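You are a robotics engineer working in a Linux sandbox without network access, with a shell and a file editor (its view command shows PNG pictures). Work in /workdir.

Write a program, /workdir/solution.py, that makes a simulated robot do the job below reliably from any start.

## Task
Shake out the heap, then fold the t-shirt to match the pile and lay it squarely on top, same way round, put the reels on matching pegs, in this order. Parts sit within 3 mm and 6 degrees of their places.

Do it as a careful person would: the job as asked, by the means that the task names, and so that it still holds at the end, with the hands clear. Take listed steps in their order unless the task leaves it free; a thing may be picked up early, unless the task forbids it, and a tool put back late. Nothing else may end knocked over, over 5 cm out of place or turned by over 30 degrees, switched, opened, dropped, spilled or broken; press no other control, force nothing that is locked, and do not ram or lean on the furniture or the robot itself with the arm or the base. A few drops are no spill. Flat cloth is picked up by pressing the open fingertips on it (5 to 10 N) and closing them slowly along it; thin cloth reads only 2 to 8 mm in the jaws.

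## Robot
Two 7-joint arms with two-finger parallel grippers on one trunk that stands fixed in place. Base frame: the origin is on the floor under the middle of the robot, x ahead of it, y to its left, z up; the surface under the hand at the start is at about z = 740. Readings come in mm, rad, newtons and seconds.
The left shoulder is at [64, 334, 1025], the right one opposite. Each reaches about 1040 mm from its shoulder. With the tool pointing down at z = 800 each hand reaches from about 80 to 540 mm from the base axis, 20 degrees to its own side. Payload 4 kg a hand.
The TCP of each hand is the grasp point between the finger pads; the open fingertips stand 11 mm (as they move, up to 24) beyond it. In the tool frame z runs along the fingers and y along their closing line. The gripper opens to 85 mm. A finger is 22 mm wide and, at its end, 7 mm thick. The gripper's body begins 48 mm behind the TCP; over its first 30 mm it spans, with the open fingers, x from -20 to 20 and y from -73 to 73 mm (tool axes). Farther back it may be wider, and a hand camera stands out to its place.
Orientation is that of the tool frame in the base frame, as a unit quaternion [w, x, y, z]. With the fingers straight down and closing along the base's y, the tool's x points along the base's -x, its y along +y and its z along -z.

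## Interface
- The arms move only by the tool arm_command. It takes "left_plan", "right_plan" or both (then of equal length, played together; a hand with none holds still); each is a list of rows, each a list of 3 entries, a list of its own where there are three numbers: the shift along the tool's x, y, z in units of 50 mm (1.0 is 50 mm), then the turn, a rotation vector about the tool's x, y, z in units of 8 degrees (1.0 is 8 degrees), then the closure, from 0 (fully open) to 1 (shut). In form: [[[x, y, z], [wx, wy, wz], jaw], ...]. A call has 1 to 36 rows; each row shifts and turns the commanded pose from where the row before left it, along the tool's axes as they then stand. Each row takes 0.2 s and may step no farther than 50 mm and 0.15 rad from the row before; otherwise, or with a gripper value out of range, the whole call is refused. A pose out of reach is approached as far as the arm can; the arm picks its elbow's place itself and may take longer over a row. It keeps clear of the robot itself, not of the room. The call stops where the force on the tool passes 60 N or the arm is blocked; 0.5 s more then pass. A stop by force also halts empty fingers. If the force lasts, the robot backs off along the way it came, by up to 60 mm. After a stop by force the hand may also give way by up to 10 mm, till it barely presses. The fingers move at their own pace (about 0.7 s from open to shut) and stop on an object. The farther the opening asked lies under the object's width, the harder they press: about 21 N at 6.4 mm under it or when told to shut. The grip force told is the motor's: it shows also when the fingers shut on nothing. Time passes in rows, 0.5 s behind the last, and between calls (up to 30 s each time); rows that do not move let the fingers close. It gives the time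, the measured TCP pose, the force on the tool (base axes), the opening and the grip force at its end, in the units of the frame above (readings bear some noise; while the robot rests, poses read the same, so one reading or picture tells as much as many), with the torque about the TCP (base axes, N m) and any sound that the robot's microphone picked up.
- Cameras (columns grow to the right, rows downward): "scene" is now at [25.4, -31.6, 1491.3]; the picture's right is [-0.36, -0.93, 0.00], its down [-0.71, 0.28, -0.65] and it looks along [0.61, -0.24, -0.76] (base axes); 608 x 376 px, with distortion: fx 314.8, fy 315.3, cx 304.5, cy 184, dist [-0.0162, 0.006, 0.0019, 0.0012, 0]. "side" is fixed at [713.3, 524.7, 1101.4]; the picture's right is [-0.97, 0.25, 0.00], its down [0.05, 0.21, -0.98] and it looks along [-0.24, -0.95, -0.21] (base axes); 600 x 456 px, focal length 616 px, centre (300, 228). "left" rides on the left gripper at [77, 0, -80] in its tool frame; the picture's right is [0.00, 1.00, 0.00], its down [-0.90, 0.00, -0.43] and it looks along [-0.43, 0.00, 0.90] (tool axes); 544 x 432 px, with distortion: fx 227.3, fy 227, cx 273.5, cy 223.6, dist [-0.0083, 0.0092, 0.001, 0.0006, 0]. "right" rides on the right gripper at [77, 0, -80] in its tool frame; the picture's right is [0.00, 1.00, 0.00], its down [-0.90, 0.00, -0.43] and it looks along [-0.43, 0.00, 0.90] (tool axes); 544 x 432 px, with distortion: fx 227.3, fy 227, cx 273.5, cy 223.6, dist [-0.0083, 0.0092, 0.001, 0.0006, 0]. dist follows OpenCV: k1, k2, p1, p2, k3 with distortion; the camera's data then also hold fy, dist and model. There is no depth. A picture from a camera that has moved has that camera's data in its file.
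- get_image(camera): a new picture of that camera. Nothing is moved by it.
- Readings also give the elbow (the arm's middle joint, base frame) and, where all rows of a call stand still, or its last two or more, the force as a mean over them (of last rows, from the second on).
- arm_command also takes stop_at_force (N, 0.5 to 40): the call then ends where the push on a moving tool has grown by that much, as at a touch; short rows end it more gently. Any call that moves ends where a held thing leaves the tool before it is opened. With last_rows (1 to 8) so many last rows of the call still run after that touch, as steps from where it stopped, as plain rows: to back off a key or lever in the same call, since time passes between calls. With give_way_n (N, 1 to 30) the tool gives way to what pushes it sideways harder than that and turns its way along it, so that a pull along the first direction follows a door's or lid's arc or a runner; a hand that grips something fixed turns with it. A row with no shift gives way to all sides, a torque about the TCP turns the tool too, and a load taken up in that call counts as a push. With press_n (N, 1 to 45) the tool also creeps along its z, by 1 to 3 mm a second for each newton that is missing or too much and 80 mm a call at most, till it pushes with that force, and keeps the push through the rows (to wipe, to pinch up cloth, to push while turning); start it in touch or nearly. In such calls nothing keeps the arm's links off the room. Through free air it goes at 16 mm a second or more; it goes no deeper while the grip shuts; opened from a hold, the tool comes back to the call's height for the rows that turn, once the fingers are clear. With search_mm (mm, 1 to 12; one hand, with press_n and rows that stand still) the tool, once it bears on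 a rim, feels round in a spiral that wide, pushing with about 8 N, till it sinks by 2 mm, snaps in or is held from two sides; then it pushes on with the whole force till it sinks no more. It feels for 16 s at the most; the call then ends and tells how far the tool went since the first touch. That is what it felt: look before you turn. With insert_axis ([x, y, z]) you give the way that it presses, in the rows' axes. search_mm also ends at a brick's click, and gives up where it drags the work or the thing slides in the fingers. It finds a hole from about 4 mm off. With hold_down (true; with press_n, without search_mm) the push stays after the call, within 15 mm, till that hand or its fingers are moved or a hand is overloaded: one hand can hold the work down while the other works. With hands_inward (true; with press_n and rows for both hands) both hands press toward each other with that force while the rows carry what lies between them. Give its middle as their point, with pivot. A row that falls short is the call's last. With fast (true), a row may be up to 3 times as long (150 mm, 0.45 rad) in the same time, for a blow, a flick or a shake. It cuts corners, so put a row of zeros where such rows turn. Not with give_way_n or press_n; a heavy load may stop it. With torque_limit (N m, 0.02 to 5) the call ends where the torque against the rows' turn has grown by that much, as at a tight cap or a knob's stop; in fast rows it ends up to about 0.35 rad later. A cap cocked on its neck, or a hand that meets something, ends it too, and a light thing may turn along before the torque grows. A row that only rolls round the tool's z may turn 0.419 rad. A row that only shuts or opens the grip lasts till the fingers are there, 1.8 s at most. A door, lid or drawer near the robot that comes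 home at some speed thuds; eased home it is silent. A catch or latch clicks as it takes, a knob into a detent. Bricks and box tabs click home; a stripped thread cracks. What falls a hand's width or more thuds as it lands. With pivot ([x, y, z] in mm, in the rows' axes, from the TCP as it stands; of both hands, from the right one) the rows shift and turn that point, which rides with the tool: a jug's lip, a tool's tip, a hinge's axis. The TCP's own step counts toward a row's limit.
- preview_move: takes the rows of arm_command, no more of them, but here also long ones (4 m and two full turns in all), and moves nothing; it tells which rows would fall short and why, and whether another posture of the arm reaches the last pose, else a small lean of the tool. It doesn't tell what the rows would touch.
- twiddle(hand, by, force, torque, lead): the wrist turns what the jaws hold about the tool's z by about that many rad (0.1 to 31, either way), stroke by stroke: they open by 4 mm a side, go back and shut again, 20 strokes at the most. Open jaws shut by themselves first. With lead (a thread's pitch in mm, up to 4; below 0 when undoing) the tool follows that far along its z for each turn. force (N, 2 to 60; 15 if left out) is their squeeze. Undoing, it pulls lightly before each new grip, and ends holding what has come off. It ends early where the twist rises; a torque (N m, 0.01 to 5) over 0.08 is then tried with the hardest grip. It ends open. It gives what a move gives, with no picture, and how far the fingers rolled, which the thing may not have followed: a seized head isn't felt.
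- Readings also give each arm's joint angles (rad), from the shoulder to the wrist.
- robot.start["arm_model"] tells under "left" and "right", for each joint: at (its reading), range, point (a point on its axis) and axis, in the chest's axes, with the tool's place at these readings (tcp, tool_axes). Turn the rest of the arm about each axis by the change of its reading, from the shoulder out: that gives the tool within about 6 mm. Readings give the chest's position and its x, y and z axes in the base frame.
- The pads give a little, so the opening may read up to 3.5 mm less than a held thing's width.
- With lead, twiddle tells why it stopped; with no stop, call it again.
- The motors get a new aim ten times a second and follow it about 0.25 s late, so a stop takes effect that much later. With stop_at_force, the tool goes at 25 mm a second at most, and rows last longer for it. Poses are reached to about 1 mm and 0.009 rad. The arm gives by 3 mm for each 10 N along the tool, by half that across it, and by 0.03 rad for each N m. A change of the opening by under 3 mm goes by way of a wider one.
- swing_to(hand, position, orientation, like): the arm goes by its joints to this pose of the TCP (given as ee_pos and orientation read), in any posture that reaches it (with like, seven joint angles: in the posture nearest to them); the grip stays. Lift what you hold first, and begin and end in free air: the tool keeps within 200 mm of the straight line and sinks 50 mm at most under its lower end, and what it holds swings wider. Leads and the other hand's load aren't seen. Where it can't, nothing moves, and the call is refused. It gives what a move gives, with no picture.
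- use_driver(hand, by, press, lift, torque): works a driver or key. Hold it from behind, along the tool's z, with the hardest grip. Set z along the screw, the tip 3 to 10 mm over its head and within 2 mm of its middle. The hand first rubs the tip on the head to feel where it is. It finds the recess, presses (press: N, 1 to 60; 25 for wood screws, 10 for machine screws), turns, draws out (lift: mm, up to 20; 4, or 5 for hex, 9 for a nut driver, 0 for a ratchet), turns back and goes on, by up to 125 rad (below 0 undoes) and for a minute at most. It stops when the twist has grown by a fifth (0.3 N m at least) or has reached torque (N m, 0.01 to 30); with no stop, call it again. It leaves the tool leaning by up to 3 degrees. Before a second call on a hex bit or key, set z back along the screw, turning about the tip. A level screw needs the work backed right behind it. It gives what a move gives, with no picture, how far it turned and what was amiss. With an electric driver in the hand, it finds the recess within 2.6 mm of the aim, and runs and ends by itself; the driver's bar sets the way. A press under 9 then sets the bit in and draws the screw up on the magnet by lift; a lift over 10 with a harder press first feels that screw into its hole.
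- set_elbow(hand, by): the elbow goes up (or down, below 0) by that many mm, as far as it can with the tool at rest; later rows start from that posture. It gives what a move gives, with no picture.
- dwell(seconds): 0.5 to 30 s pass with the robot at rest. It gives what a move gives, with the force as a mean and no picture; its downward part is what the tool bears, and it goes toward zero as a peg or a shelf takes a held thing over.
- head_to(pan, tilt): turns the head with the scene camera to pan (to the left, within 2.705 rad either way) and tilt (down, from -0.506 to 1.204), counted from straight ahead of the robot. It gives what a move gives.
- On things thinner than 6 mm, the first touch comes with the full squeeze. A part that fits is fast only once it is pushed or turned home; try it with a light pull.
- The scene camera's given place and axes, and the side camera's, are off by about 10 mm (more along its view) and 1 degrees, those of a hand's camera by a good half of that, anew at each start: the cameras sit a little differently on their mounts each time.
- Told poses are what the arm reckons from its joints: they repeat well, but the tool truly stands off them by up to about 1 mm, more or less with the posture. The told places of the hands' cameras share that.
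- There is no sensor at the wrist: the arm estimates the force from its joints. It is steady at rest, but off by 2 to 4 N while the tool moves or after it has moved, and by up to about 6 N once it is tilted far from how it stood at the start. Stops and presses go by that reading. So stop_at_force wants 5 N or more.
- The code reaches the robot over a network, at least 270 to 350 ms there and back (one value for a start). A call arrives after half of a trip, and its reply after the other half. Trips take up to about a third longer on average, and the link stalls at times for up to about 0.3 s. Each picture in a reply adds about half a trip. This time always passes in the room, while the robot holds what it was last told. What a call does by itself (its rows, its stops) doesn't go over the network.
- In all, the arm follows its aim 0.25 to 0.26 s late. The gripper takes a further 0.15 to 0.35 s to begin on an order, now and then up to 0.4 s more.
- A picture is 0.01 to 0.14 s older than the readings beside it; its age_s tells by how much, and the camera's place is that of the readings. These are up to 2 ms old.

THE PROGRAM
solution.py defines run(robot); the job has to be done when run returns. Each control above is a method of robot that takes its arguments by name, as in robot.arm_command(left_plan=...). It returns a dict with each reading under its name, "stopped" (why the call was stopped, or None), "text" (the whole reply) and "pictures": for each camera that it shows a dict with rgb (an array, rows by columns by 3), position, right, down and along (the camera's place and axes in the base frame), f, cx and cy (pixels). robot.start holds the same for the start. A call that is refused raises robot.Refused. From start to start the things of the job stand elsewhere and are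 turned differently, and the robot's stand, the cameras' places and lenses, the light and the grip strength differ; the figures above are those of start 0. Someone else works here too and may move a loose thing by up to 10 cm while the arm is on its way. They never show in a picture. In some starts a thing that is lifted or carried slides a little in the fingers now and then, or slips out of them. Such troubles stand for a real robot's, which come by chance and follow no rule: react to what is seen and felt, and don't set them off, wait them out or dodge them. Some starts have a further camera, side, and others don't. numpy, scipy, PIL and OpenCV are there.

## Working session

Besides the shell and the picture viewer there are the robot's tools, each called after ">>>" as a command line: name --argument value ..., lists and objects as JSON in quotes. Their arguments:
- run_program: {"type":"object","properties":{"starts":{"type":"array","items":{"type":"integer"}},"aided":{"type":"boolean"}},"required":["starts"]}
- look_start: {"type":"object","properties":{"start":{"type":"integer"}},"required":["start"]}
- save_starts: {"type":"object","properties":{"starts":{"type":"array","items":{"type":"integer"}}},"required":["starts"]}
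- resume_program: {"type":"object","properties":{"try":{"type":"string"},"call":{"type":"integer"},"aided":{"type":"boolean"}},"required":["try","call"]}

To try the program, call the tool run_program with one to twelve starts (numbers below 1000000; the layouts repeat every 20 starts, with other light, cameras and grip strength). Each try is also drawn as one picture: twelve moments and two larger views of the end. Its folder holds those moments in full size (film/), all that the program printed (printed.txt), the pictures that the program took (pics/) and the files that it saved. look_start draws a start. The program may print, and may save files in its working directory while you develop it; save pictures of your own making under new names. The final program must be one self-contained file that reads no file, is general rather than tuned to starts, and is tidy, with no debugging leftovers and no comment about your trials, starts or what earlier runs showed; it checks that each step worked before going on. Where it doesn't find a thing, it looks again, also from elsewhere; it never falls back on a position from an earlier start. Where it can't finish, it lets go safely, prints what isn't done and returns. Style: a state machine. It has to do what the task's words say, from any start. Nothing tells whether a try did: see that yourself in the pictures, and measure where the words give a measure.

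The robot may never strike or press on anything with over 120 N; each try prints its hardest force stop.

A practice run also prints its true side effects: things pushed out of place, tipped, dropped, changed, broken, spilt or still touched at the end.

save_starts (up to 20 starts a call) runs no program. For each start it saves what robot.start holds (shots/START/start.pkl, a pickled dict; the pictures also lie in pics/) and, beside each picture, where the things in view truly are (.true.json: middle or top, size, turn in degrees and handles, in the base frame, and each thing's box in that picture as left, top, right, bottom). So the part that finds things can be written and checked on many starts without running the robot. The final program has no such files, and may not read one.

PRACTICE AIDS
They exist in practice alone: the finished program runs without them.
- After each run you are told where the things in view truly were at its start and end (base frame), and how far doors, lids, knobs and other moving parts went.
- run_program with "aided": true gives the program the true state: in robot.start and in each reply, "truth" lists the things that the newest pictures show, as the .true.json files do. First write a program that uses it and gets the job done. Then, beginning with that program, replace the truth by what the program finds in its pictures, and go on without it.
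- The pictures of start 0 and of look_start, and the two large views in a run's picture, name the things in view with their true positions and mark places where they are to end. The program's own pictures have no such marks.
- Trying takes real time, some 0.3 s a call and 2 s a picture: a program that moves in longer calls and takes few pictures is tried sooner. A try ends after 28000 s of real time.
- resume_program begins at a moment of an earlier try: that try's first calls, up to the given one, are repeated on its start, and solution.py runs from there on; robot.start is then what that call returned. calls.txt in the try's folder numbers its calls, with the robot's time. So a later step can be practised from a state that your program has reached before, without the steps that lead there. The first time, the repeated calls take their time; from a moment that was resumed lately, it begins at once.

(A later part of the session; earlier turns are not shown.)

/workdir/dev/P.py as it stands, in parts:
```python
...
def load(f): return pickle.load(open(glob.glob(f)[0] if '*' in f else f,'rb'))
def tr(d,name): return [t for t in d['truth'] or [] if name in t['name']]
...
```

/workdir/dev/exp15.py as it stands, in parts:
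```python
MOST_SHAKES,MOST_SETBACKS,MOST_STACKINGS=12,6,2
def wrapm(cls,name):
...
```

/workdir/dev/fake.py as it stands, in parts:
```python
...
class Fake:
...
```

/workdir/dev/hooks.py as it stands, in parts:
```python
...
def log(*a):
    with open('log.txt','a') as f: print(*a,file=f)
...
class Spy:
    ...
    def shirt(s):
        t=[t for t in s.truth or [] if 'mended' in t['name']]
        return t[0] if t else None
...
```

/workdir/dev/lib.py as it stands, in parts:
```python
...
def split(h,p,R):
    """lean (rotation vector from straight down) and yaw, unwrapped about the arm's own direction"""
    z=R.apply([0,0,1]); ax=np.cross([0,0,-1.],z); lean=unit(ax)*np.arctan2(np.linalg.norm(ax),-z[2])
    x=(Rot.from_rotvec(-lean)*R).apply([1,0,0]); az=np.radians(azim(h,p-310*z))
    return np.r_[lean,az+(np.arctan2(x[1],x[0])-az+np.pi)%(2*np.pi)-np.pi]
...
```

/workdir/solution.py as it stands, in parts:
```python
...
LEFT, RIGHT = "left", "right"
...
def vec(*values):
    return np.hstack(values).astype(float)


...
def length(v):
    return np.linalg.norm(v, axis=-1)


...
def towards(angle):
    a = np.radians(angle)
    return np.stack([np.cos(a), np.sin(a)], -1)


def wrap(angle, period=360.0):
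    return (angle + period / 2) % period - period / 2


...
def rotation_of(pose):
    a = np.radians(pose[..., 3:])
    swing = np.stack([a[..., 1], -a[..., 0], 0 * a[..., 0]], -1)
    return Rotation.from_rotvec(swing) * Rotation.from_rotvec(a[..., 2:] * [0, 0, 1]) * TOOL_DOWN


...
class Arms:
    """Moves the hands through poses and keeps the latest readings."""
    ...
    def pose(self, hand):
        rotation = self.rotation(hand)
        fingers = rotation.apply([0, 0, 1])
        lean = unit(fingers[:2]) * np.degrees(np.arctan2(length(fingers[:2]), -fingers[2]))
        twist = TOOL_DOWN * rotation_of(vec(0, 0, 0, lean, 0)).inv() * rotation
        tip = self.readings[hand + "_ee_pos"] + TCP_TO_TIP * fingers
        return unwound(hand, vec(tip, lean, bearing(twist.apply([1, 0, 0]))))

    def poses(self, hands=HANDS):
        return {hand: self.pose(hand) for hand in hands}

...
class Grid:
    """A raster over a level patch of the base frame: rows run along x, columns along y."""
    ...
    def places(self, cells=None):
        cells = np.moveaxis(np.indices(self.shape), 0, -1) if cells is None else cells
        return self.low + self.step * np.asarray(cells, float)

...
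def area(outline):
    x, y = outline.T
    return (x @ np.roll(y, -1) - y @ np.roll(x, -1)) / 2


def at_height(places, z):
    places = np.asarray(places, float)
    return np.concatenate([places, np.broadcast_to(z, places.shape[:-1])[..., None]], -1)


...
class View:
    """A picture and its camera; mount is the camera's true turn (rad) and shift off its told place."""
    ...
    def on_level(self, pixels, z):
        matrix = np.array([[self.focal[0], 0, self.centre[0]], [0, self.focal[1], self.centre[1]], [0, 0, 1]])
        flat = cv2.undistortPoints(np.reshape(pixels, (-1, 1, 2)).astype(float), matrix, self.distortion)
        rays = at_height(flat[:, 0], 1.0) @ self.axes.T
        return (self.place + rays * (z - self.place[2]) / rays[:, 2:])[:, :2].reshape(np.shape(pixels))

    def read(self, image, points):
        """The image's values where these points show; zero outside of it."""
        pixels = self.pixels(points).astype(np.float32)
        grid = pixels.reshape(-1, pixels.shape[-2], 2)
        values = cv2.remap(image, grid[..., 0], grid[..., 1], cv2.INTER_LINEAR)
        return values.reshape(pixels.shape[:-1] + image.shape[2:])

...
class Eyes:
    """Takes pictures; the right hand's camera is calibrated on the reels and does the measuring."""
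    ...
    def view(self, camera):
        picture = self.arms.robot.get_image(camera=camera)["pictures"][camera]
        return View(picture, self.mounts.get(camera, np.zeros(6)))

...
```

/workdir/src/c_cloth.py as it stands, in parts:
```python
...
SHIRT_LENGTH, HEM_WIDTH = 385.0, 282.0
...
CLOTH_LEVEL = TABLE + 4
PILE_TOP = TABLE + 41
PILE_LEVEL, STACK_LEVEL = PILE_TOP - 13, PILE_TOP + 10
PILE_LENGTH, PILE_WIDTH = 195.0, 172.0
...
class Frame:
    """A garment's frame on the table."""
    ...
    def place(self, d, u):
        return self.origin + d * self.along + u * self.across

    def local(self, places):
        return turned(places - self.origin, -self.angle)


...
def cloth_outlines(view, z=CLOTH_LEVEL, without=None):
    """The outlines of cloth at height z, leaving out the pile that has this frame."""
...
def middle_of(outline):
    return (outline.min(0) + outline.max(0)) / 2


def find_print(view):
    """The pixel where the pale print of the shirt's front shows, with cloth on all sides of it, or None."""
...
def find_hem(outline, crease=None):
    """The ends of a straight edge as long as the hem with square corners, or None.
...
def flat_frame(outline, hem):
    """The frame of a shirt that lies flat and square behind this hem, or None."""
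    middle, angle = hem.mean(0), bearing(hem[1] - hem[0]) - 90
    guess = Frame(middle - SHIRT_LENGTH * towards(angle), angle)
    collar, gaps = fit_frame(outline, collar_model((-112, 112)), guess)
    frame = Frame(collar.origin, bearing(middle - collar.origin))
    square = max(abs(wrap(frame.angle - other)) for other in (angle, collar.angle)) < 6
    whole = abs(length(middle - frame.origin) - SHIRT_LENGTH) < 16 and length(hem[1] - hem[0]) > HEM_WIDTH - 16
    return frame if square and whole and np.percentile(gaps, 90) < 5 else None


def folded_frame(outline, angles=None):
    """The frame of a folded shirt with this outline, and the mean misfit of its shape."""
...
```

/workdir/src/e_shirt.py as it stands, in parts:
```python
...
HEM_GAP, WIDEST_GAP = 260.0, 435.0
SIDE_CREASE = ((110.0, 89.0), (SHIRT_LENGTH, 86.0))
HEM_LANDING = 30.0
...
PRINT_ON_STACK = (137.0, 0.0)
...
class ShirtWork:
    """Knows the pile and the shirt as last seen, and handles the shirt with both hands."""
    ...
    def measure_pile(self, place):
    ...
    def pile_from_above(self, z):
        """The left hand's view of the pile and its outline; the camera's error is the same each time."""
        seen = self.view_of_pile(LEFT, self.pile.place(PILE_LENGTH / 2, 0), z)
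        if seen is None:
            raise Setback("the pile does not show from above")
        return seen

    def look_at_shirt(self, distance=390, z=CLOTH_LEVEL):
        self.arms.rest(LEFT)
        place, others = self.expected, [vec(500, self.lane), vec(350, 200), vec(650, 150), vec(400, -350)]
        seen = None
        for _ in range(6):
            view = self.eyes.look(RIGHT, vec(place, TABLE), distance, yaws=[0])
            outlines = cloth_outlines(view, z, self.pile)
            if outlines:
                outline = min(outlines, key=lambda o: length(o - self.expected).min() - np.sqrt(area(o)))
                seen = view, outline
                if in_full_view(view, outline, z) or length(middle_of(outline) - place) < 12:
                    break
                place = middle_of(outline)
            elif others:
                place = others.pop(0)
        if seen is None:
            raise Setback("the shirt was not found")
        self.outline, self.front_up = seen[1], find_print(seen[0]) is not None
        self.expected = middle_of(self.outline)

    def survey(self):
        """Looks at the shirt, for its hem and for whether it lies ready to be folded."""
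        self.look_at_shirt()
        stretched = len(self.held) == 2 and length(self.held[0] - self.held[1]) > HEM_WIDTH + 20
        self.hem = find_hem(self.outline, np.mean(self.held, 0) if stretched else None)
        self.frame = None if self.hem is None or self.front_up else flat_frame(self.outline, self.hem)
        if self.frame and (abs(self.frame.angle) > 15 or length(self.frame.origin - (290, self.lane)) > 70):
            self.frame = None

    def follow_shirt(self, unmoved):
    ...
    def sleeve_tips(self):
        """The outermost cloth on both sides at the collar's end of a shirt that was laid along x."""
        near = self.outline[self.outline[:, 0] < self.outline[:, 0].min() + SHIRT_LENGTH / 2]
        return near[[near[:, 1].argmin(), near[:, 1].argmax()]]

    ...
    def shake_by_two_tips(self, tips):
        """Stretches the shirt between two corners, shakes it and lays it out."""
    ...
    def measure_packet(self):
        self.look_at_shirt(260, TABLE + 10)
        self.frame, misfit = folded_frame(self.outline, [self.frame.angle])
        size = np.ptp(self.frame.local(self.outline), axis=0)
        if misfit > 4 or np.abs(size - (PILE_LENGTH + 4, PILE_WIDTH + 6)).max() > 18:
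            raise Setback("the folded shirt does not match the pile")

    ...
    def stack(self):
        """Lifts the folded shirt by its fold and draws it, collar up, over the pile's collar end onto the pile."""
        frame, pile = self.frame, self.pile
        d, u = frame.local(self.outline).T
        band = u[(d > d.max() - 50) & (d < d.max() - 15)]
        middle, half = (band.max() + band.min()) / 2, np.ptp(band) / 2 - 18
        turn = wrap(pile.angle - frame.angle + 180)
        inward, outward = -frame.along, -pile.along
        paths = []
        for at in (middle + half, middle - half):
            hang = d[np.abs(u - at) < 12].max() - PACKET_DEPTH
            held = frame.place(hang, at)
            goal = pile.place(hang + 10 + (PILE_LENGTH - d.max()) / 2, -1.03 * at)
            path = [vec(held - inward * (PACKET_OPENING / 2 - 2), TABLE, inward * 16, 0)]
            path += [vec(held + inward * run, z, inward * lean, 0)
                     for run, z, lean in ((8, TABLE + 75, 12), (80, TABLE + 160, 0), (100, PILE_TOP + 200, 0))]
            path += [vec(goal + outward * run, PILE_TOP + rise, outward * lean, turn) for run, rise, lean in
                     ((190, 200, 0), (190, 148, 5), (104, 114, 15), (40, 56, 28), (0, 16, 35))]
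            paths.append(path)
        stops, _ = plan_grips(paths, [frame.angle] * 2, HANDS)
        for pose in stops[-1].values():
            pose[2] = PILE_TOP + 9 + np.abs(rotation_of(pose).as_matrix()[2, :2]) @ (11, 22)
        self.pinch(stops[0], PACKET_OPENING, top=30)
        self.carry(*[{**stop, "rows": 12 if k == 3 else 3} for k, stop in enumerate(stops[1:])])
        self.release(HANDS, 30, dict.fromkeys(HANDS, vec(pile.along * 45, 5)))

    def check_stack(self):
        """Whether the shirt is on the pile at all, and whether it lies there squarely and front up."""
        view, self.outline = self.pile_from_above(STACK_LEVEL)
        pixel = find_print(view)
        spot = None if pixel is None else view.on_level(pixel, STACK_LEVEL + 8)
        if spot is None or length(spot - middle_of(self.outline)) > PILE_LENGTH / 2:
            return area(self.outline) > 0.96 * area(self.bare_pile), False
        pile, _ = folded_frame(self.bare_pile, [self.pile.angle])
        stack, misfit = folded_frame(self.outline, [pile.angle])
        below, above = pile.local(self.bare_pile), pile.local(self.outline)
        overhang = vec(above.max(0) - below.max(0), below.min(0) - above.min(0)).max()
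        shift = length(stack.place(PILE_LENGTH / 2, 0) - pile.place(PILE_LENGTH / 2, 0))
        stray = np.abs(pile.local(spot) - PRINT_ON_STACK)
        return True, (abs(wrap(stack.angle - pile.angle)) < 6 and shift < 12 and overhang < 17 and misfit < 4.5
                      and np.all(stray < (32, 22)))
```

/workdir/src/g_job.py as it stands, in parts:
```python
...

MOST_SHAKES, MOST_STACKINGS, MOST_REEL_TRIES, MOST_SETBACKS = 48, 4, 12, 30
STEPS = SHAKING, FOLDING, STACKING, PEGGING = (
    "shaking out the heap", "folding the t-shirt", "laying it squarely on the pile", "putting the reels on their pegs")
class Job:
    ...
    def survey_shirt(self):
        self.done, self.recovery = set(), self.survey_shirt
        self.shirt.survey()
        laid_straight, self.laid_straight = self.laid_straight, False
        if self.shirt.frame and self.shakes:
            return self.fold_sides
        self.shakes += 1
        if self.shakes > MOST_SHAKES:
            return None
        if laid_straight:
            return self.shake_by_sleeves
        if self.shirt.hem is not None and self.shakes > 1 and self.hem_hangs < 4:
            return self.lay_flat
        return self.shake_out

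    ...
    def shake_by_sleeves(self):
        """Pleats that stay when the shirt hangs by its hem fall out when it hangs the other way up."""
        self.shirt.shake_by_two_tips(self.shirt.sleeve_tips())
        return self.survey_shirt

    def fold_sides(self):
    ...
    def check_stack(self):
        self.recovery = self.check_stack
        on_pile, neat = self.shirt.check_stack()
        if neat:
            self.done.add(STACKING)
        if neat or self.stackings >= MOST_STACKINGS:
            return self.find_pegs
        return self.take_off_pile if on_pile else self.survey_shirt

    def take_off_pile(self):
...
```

View /tmp/a.png

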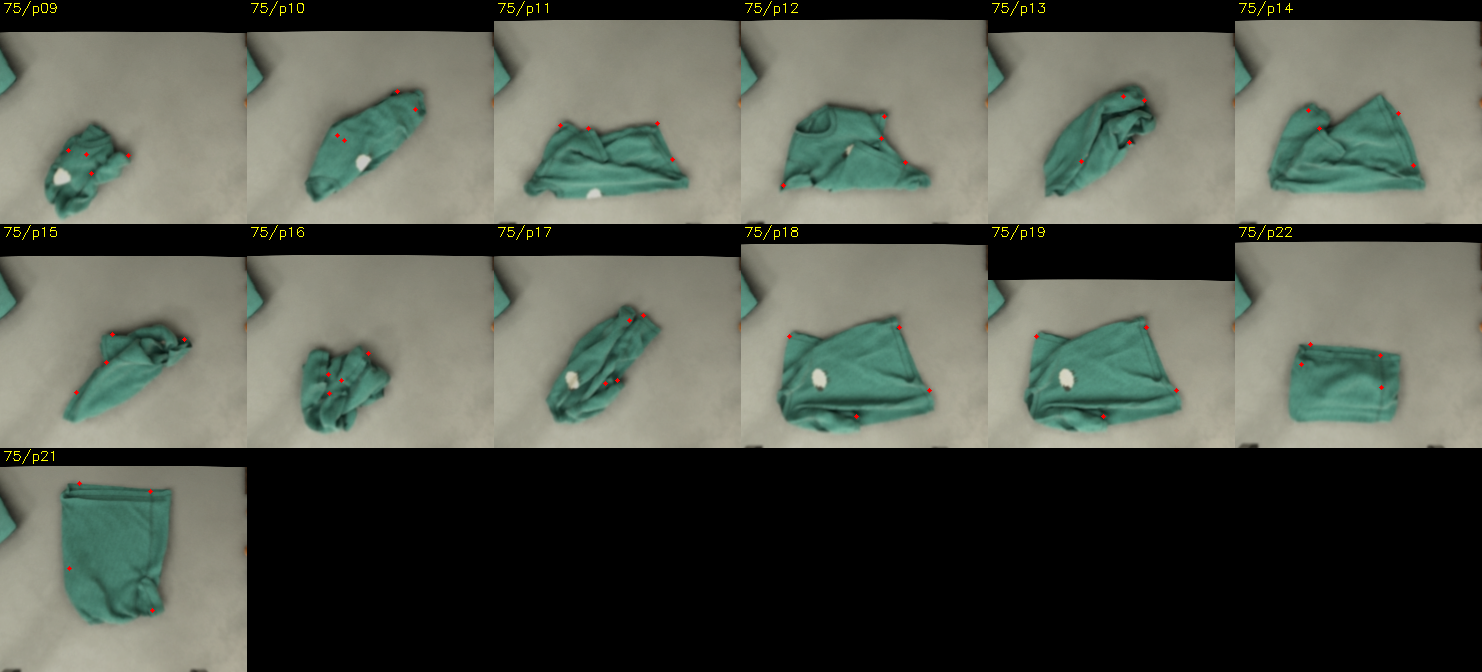

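View /tmp/b.png

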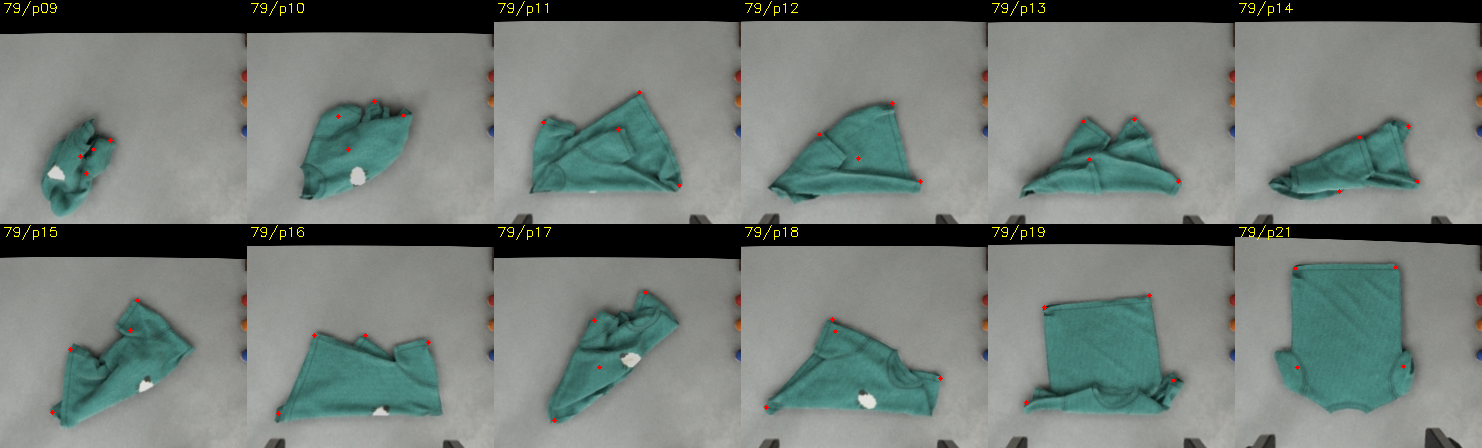

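```bash
cd /workdir; for d in runs/015* runs/012*; do echo -n "${d#*start}:$(grep -o ' o0\.[0-9]*\| o1\.[0-9]*' $d/log.txt | sort | tail -1) "; done; echo; grep -h LAID runs/015_start63/log.txt; ls shots | head -3; python3 -c "
import json;print(json.load(open('/workdir/shots/12/pics/000_scene.true.json')))" | cut -c1-1800
```

```text
60: o0.94 62: o0.91 63: o0.98 64: o0.95 66: o0.92 67: o0.93 69: o0.94 70: o0.96 73: o0.92 75: o0.74 76: o0.97 79: o0.9 40: o0.95 41: o0.93 43: o0.88 45: o0.92 47: o0.92 48: o0.93 49: o0.75 51: o0.97 52: o0.92 54: o0.97 56: o0.95 59: o0.94 
LAID {'name': 'mended teal t-shirt', 'centre': [485.0, 262.0, 792.0], 'corners': [[385.0, 191.0, 796.0], [555.0, 160.0, 793.0], [585.0, 334.0, 799.0], [419.0, 357.0, 805.0]], 'top_z': 811.0, 'own_corners': [[581.0, 301.0, 788.0], [566.0, 215.0, 791.0], [520.0, 292.0, 789.0], [502.0, 230.0, 796.0]], 'lies_open': 0.29, 'neck': [584.0, 248.0, 784.0]}
0
1
10
{'time_s': 0.0, 'things': [{'name': 'mended teal t-shirt', 'centre': [557.0, -112.0, 773.0], 'corners': [[469.0, -169.0, 748.0], [625.0, -191.0, 751.0], [661.0, -71.0, 743.0], [484.0, -36.0, 745.0]], 'top_z': 852.0, 'own_corners': [[459.0, -138.0, 742.0], [550.0, -150.0, 742.0], [630.0, -179.0, 743.0], [516.0, -44.0, 744.0]], 'lies_open': 0.22, 'neck': [659.0, -78.0, 749.0], 'box': [202, 148, 262, 211]}, {'name': 'blue darning wool reel', 'centre': [500.0, -414.0, 758.0], 'size': [34.0, 34.0, 36.0], 'yaw': -110.0, 'tilt': 0, 'foot_top_z': [740.0, 776.0], 'box': [320, 139, 332, 154]}, {'name': 'green darning wool reel', 'centre': [633.0, -567.0, 758.0], 'size': [34.0, 34.0, 36.0], 'yaw': -72.0, 'tilt': 0, 'foot_top_z': [740.0, 776.0], 'box': [335, 96, 346, 111]}, {'name': 'orange darning wool reel', 'centre': [562.0, -413.0, 758.0], 'size': [34.0, 34.0, 36.0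], 'yaw': -104.0, 'tilt': 0, 'foot_top_z': [740.0, 776.0], 'box': [309, 126, 320, 142]}, {'name': 'purple darning wool reel', 'centre': [574.0, -509.0, 758.0], 'size': [34.0, 34.0, 36.0], 'yaw': -103.0, 'tilt': 0, 'foot_top_z': [740.0, 776.0], 'box': [332, 113, 342, 128]}, {'name': 'red darning wool reel', 'centre': [638.0, -427.0, 758.0], 'size': [34.0, 34.0, 36.0], 'yaw': -87.0, 'tilt': 0, 'foot_top_z': [740.0, 776.0], 'box': [300, 111, 310, 125]}, {'name': 'yellow darning wool reel', 'centre': [748.0, -552.0, 758.0], 'size': [34.0, 34.0, 36.0], 'yaw': -72.0, 'tilt': 0, 'foot_top_z': [740.0, 776.0], 'box': [314, 79, 323, 93]}]}
```

```bash
cd /workdir; cp -r src src_015; python3 - <<'EOF'
def sub(f,a,b):
    s=open(f).read(); assert s.count(a)==1,(f,a,s.count(a)); open(f,'w').write(s.replace(a,b))
c='src/c_cloth.py'
sub(c,'''    return frame if square and whole and np.percentile(gaps, 90) < 5 else None
''','''    cornered = all(length(outline - corner).min() < 20 for corner in hem)
    return frame if square and whole and cornered and np.percentile(gaps, 90) < 5 else None


def is_creased(view, frame):
    """Whether the dark line of a pleat or of a rolled hem shows on the body of a spread shirt."""
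    body = Grid((130, -140), (SHIRT_LENGTH, 140), 2.0).places()
    light = np.log(view.read(view.colour, at_height(frame.place(body[..., :1], body[..., 1:]), CLOTH_LEVEL))[..., 1] + 5)
    dark = cv2.GaussianBlur(light, (0, 0), 4) - cv2.GaussianBlur(light, (0, 0), 1.3)
    return np.percentile(dark[10:-11, 10:-10], 99.5) > 0.09
''')
e='src/e_shirt.py'
sub(e,'((110.0, 89.0), (SHIRT_LENGTH, 86.0))','((110.0, 86.0), (SHIRT_LENGTH, 88.0))')
sub(e,'''        self.expected = middle_of(self.outline)

''','''        self.expected = middle_of(self.outline)
        return seen[0]

''')
sub(e,'''        self.look_at_shirt()
        stretched''','''        view = self.look_at_shirt()
        stretched''')
sub(e,'''        if self.frame and (abs(self.frame.angle) > 15 or length(self.frame.origin - (290, self.lane)) > 70):
''','''        if self.frame and (abs(self.frame.angle) > 15 or length(self.frame.origin - (290, self.lane)) > 70
                           or is_creased(view, self.frame)):
''')
sub(e,'hang + 10 + (PILE_LENGTH','hang + 15 + (PILE_LENGTH')
sub(e,'(40, 56, 28), (0, 16, 35))]','(40, 60, 28), (0, 24, 35))]')
sub(e,'''            pose[2] = PILE_TOP + 9 + np.abs(rotation_of(pose).as_matrix()[2, :2]) @ (11, 22)
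''','''            # A hand that cannot lean so far ends higher, so that its front finger clears the shirt.
            pose[:3] += (1 - pose[3:5] @ outward / 35) * vec(6 * outward, 9)
''')
s=open(e).read()
a=s.index('    def check_stack')
s=s[:a]+'''    def check_stack(self):
        """Whether the shirt is on the pile at all, and its worst flaw as a share of what is allowed."""
        view, self.outline = self.pile_from_above(STACK_LEVEL)
        pixel = find_print(view)
        spot = None if pixel is None else view.on_level(pixel, STACK_LEVEL + 8)
        if spot is None or length(spot - middle_of(self.outline)) > PILE_LENGTH / 2:
            return area(self.outline) > 0.96 * area(self.bare_pile), np.inf
        pile, _ = folded_frame(self.bare_pile, [self.pile.angle])
        stack, misfit = folded_frame(self.outline, [pile.angle])
        below, above = pile.local(self.bare_pile), pile.local(self.outline)
        overhang = vec(above.max(0) - below.max(0), below.min(0) - above.min(0)).max()
        shift = length(stack.place(PILE_LENGTH / 2, 0) - pile.place(PILE_LENGTH / 2, 0))
        print_off = np.abs(pile.local(spot) - PRINT_ON_STACK)
        return True, max(abs(wrap(stack.angle - pile.angle)) / 7, overhang / 22, shift / 18, misfit / 4.8,
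                         *print_off / (35, 18))
'''
open(e,'w').write(s)
g='src/g_job.py'
sub(g,'''MOST_SHAKES, MOST_STACKINGS, MOST_REEL_TRIES, MOST_SETBACKS = 48, 4, 12, 30
''','''MOST_SHAKES, MOST_REEL_TRIES, MOST_SETBACKS = 60, 12, 30
# The worst flaw of the stack that is let pass at each try, as a share of what is allowed.
PASSABLE_FLAWS = (0.8, 0.9, 1.0, 1.0, np.inf)
''')
sub(g,'''        on_pile, neat = self.shirt.check_stack()
        if neat:
            self.done.add(STACKING)
        if neat or self.stackings >= MOST_STACKINGS:
            return self.find_pegs
        return self.take_off_pile if on_pile else self.survey_shirt
''','''        on_pile, flaw = self.shirt.check_stack()
        if not on_pile:
            return self.survey_shirt
        if flaw > PASSABLE_FLAWS[min(self.stackings, len(PASSABLE_FLAWS)) - 1]:
            return self.take_off_pile
        if flaw <= 1:
            self.done.add(STACKING)
        return self.find_pegs
''')
sub(g,'''        if laid_straight:
            return self.shake_by_sleeves
        if self.shirt.hem is not None and self.shakes > 1 and self.hem_hangs < 4:''','''        if laid_straight:
            return self.shake_by_sleeves
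        if self.shirt.hem is not None and self.shakes > 1 and self.hem_hangs < 3:''')
sub(g,'''        self.shirt.shake_by_two_tips(self.shirt.sleeve_tips())
        return self.survey_shirt
''','''        tips = self.shirt.sleeve_tips()
        if length(tips[0] - tips[1]) < HEM_WIDTH + 20:
            self.round = 1
            return self.shake_out
        self.shirt.shake_by_two_tips(tips)
        return self.survey_shirt
''')
sub('dev/exp15.py','MOST_SHAKES,MOST_SETBACKS,MOST_STACKINGS=12,6,2','MOST_SHAKES,MOST_SETBACKS,PASSABLE_FLAWS=13,6,(0.8,np.inf)')
EOF
cat src/[a-z]_*.py dev/hooks.py dev/exp15.py > solution.py; cd dev; cat > tmp.py <<'EOF'
from P import *
import os
for dd in sorted(glob.glob('../runs/01[25]*')):
  fs=sorted(glob.glob(dd+'/p*_right_*.pkl'),key=lambda f:int(os.path.basename(f)[1:].split('_')[0])); m=load(dd+'/mount.pkl')
  for i,f in enumerate(fs):
    if 'fold_side' in f and 'fold_side' not in fs[i-1]:
        v=View(load(fs[i-1])['pic'],m); o=min(cloth_outlines(v),key=lambda o:length(middle_of(o)-(500,-70))); h=find_hem(o); G=flat_frame(o,h)
        print(dd[-2:],G is not None,G and is_creased(v,G),[int(length(o-c).min()) for c in h],end=' | ')
import fake
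d=load('../runs/012_start41/p22_right_stack.pkl'); b=load('../runs/012_start41/p07_right_view_of_pile.pkl'); m=load('../runs/012_start41/mount.pkl')
R=fake.Fake(lambda k:[],d['pic']); A=Arms(R); E=Eyes(A); E.mounts={LEFT:m,RIGHT:m}; W=ShirtWork(A,E)
c=vec(tr(b,'folded')[0]['centre'][:2]); R.pic=b['pic']; print(W.measure_pile(c)); W.bare_pile=W.pile_from_above(PILE_LEVEL)[1]; print(W.check_stack()); R.pic=d['pic']; print(W.check_stack())
W.expected=vec(500,-50); W.lane=-60; W.frame=Frame((300,-60),0); R.pic=load(sorted(glob.glob('../runs/012_start41/p*measure_packet*'))[0])['pic']; W.measure_packet()
W.release=lambda *a: print({h:p.round() for h,p in A.poses().items()})
for c,a in [((426,274),23),((434,281),1),((441,268),-30),((545,290),-3),((660,331),34),((610,389),-7)]:
    W.pile=Frame(vec(c)+97*towards(a),a+180); W.stack()
EOF
python3 tmp.py
```

```text
40 True True [9, 12] | 41 True False [7, 7] | 43 True False [2, 10] | 45 True False [10, 7] | 47 True False [8, 8] | 48 True False [10, 5] | 51 True False [5, 5] | 52 True False [10, 3] | 54 True False [5, 3] | 59 True False [6, 5] | 60 True False [10, 6] | 60 True False [11, 7] | 62 True False [9, 5] | 63 True False [4, 2] | 64 True False [7, 5] | 66 True False [9, 8] | 66 True False [10, 9] | 67 True False [11, 9] | 69 True False [12, 10] | 69 True True [13, 14] | 70 True False [9, 8] | 73 True False [12, 8] | 76 True False [7, 5] | 79 True False [12, 9] | True
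(np.False_, inf)
(True, np.float64(0.951597842322404))
{'left': array([343., 310., 814.,  -3.,   7., 113.]), 'right': array([385., 185., 805.,  28.,  23., -67.])}
{'left': array([370., 346., 814.,   1.,  -7.,  91.]), 'right': array([369., 214., 814.,  -0.,  24., -89.])}
{'left': array([415., 359., 806.,  18., -31.,  60.]), 'right': array([350., 244., 813.,   5.,   4.,  60.])}
{'left': array([483., 359., 809.,  20.,  -7.,  87.]), 'right': array([475., 227., 813.,   4.,  21., -93.])}
{'left': array([568., 348., 808.,  28.,  -0., 124.]), 'right': array([637., 236., 805.,  28.,  23., -56.])}
{'left': array([555., 462., 812.,   7., -12.,  83.]), 'right': array([531., 332., 806.,  34.,  12.,  83.])}
```

```bash
cd /workdir; python3 - <<'EOF'
def sub(f,a,b):
    s=open(f).read(); assert s.count(a)==1,(f,a,s.count(a)); open(f,'w').write(s.replace(a,b))
sub('src/c_cloth.py','''    cornered = all(length(outline - corner).min() < 20 for corner in hem)
''','''    cornered = all(length(outline - middle - side * frame.across * HEM_WIDTH / 2).min() < 21 for side in (1, -1))
''')
EOF
cat src/[a-z]_*.py dev/hooks.py dev/exp15.py > solution.py; cd dev; python3 flats.py /tmp/a.png ../runs/012* ../runs/015*
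```

```text
40 15 7 9 0.11 True 381 | 41 10 2 8 0.03 True 389 | 43 5 5 6 0.06 True 384 | 45 11 4 8 0.07 True 386 | 47 10 2 9 0.03 True 388 | 48 8 5 9 0.03 True 391 | 51 3 5 7 0.05 True 392 | 52 6 5 5 0.03 True 387 | 54 1 4 10 0.05 True 387 | 59 1 8 9 0.03 True 391 | 60 10 6 7 0.03 True 390 | 60 4 11 7 0.03 True 390 | 62 11 4 7 0.04 True 386 | 63 1 3 9 0.03 True 377 | 64 4 8 8 0.04 True 389 | 66 12 4 9 0.05 True 387 | 66 7 9 7 0.06 True 388 | 67 7 9 12 0.03 True 389 | 69 8 8 8 0.03 True 392 | 69 17 17 29 0.14 False 388 | 70 4 5 10 0.03 True 389 | 73 10 6 8 0.02 True 388 | 76 3 5 9 0.05 True 387 | 79 9 13 6 0.05 True 390 | 
```

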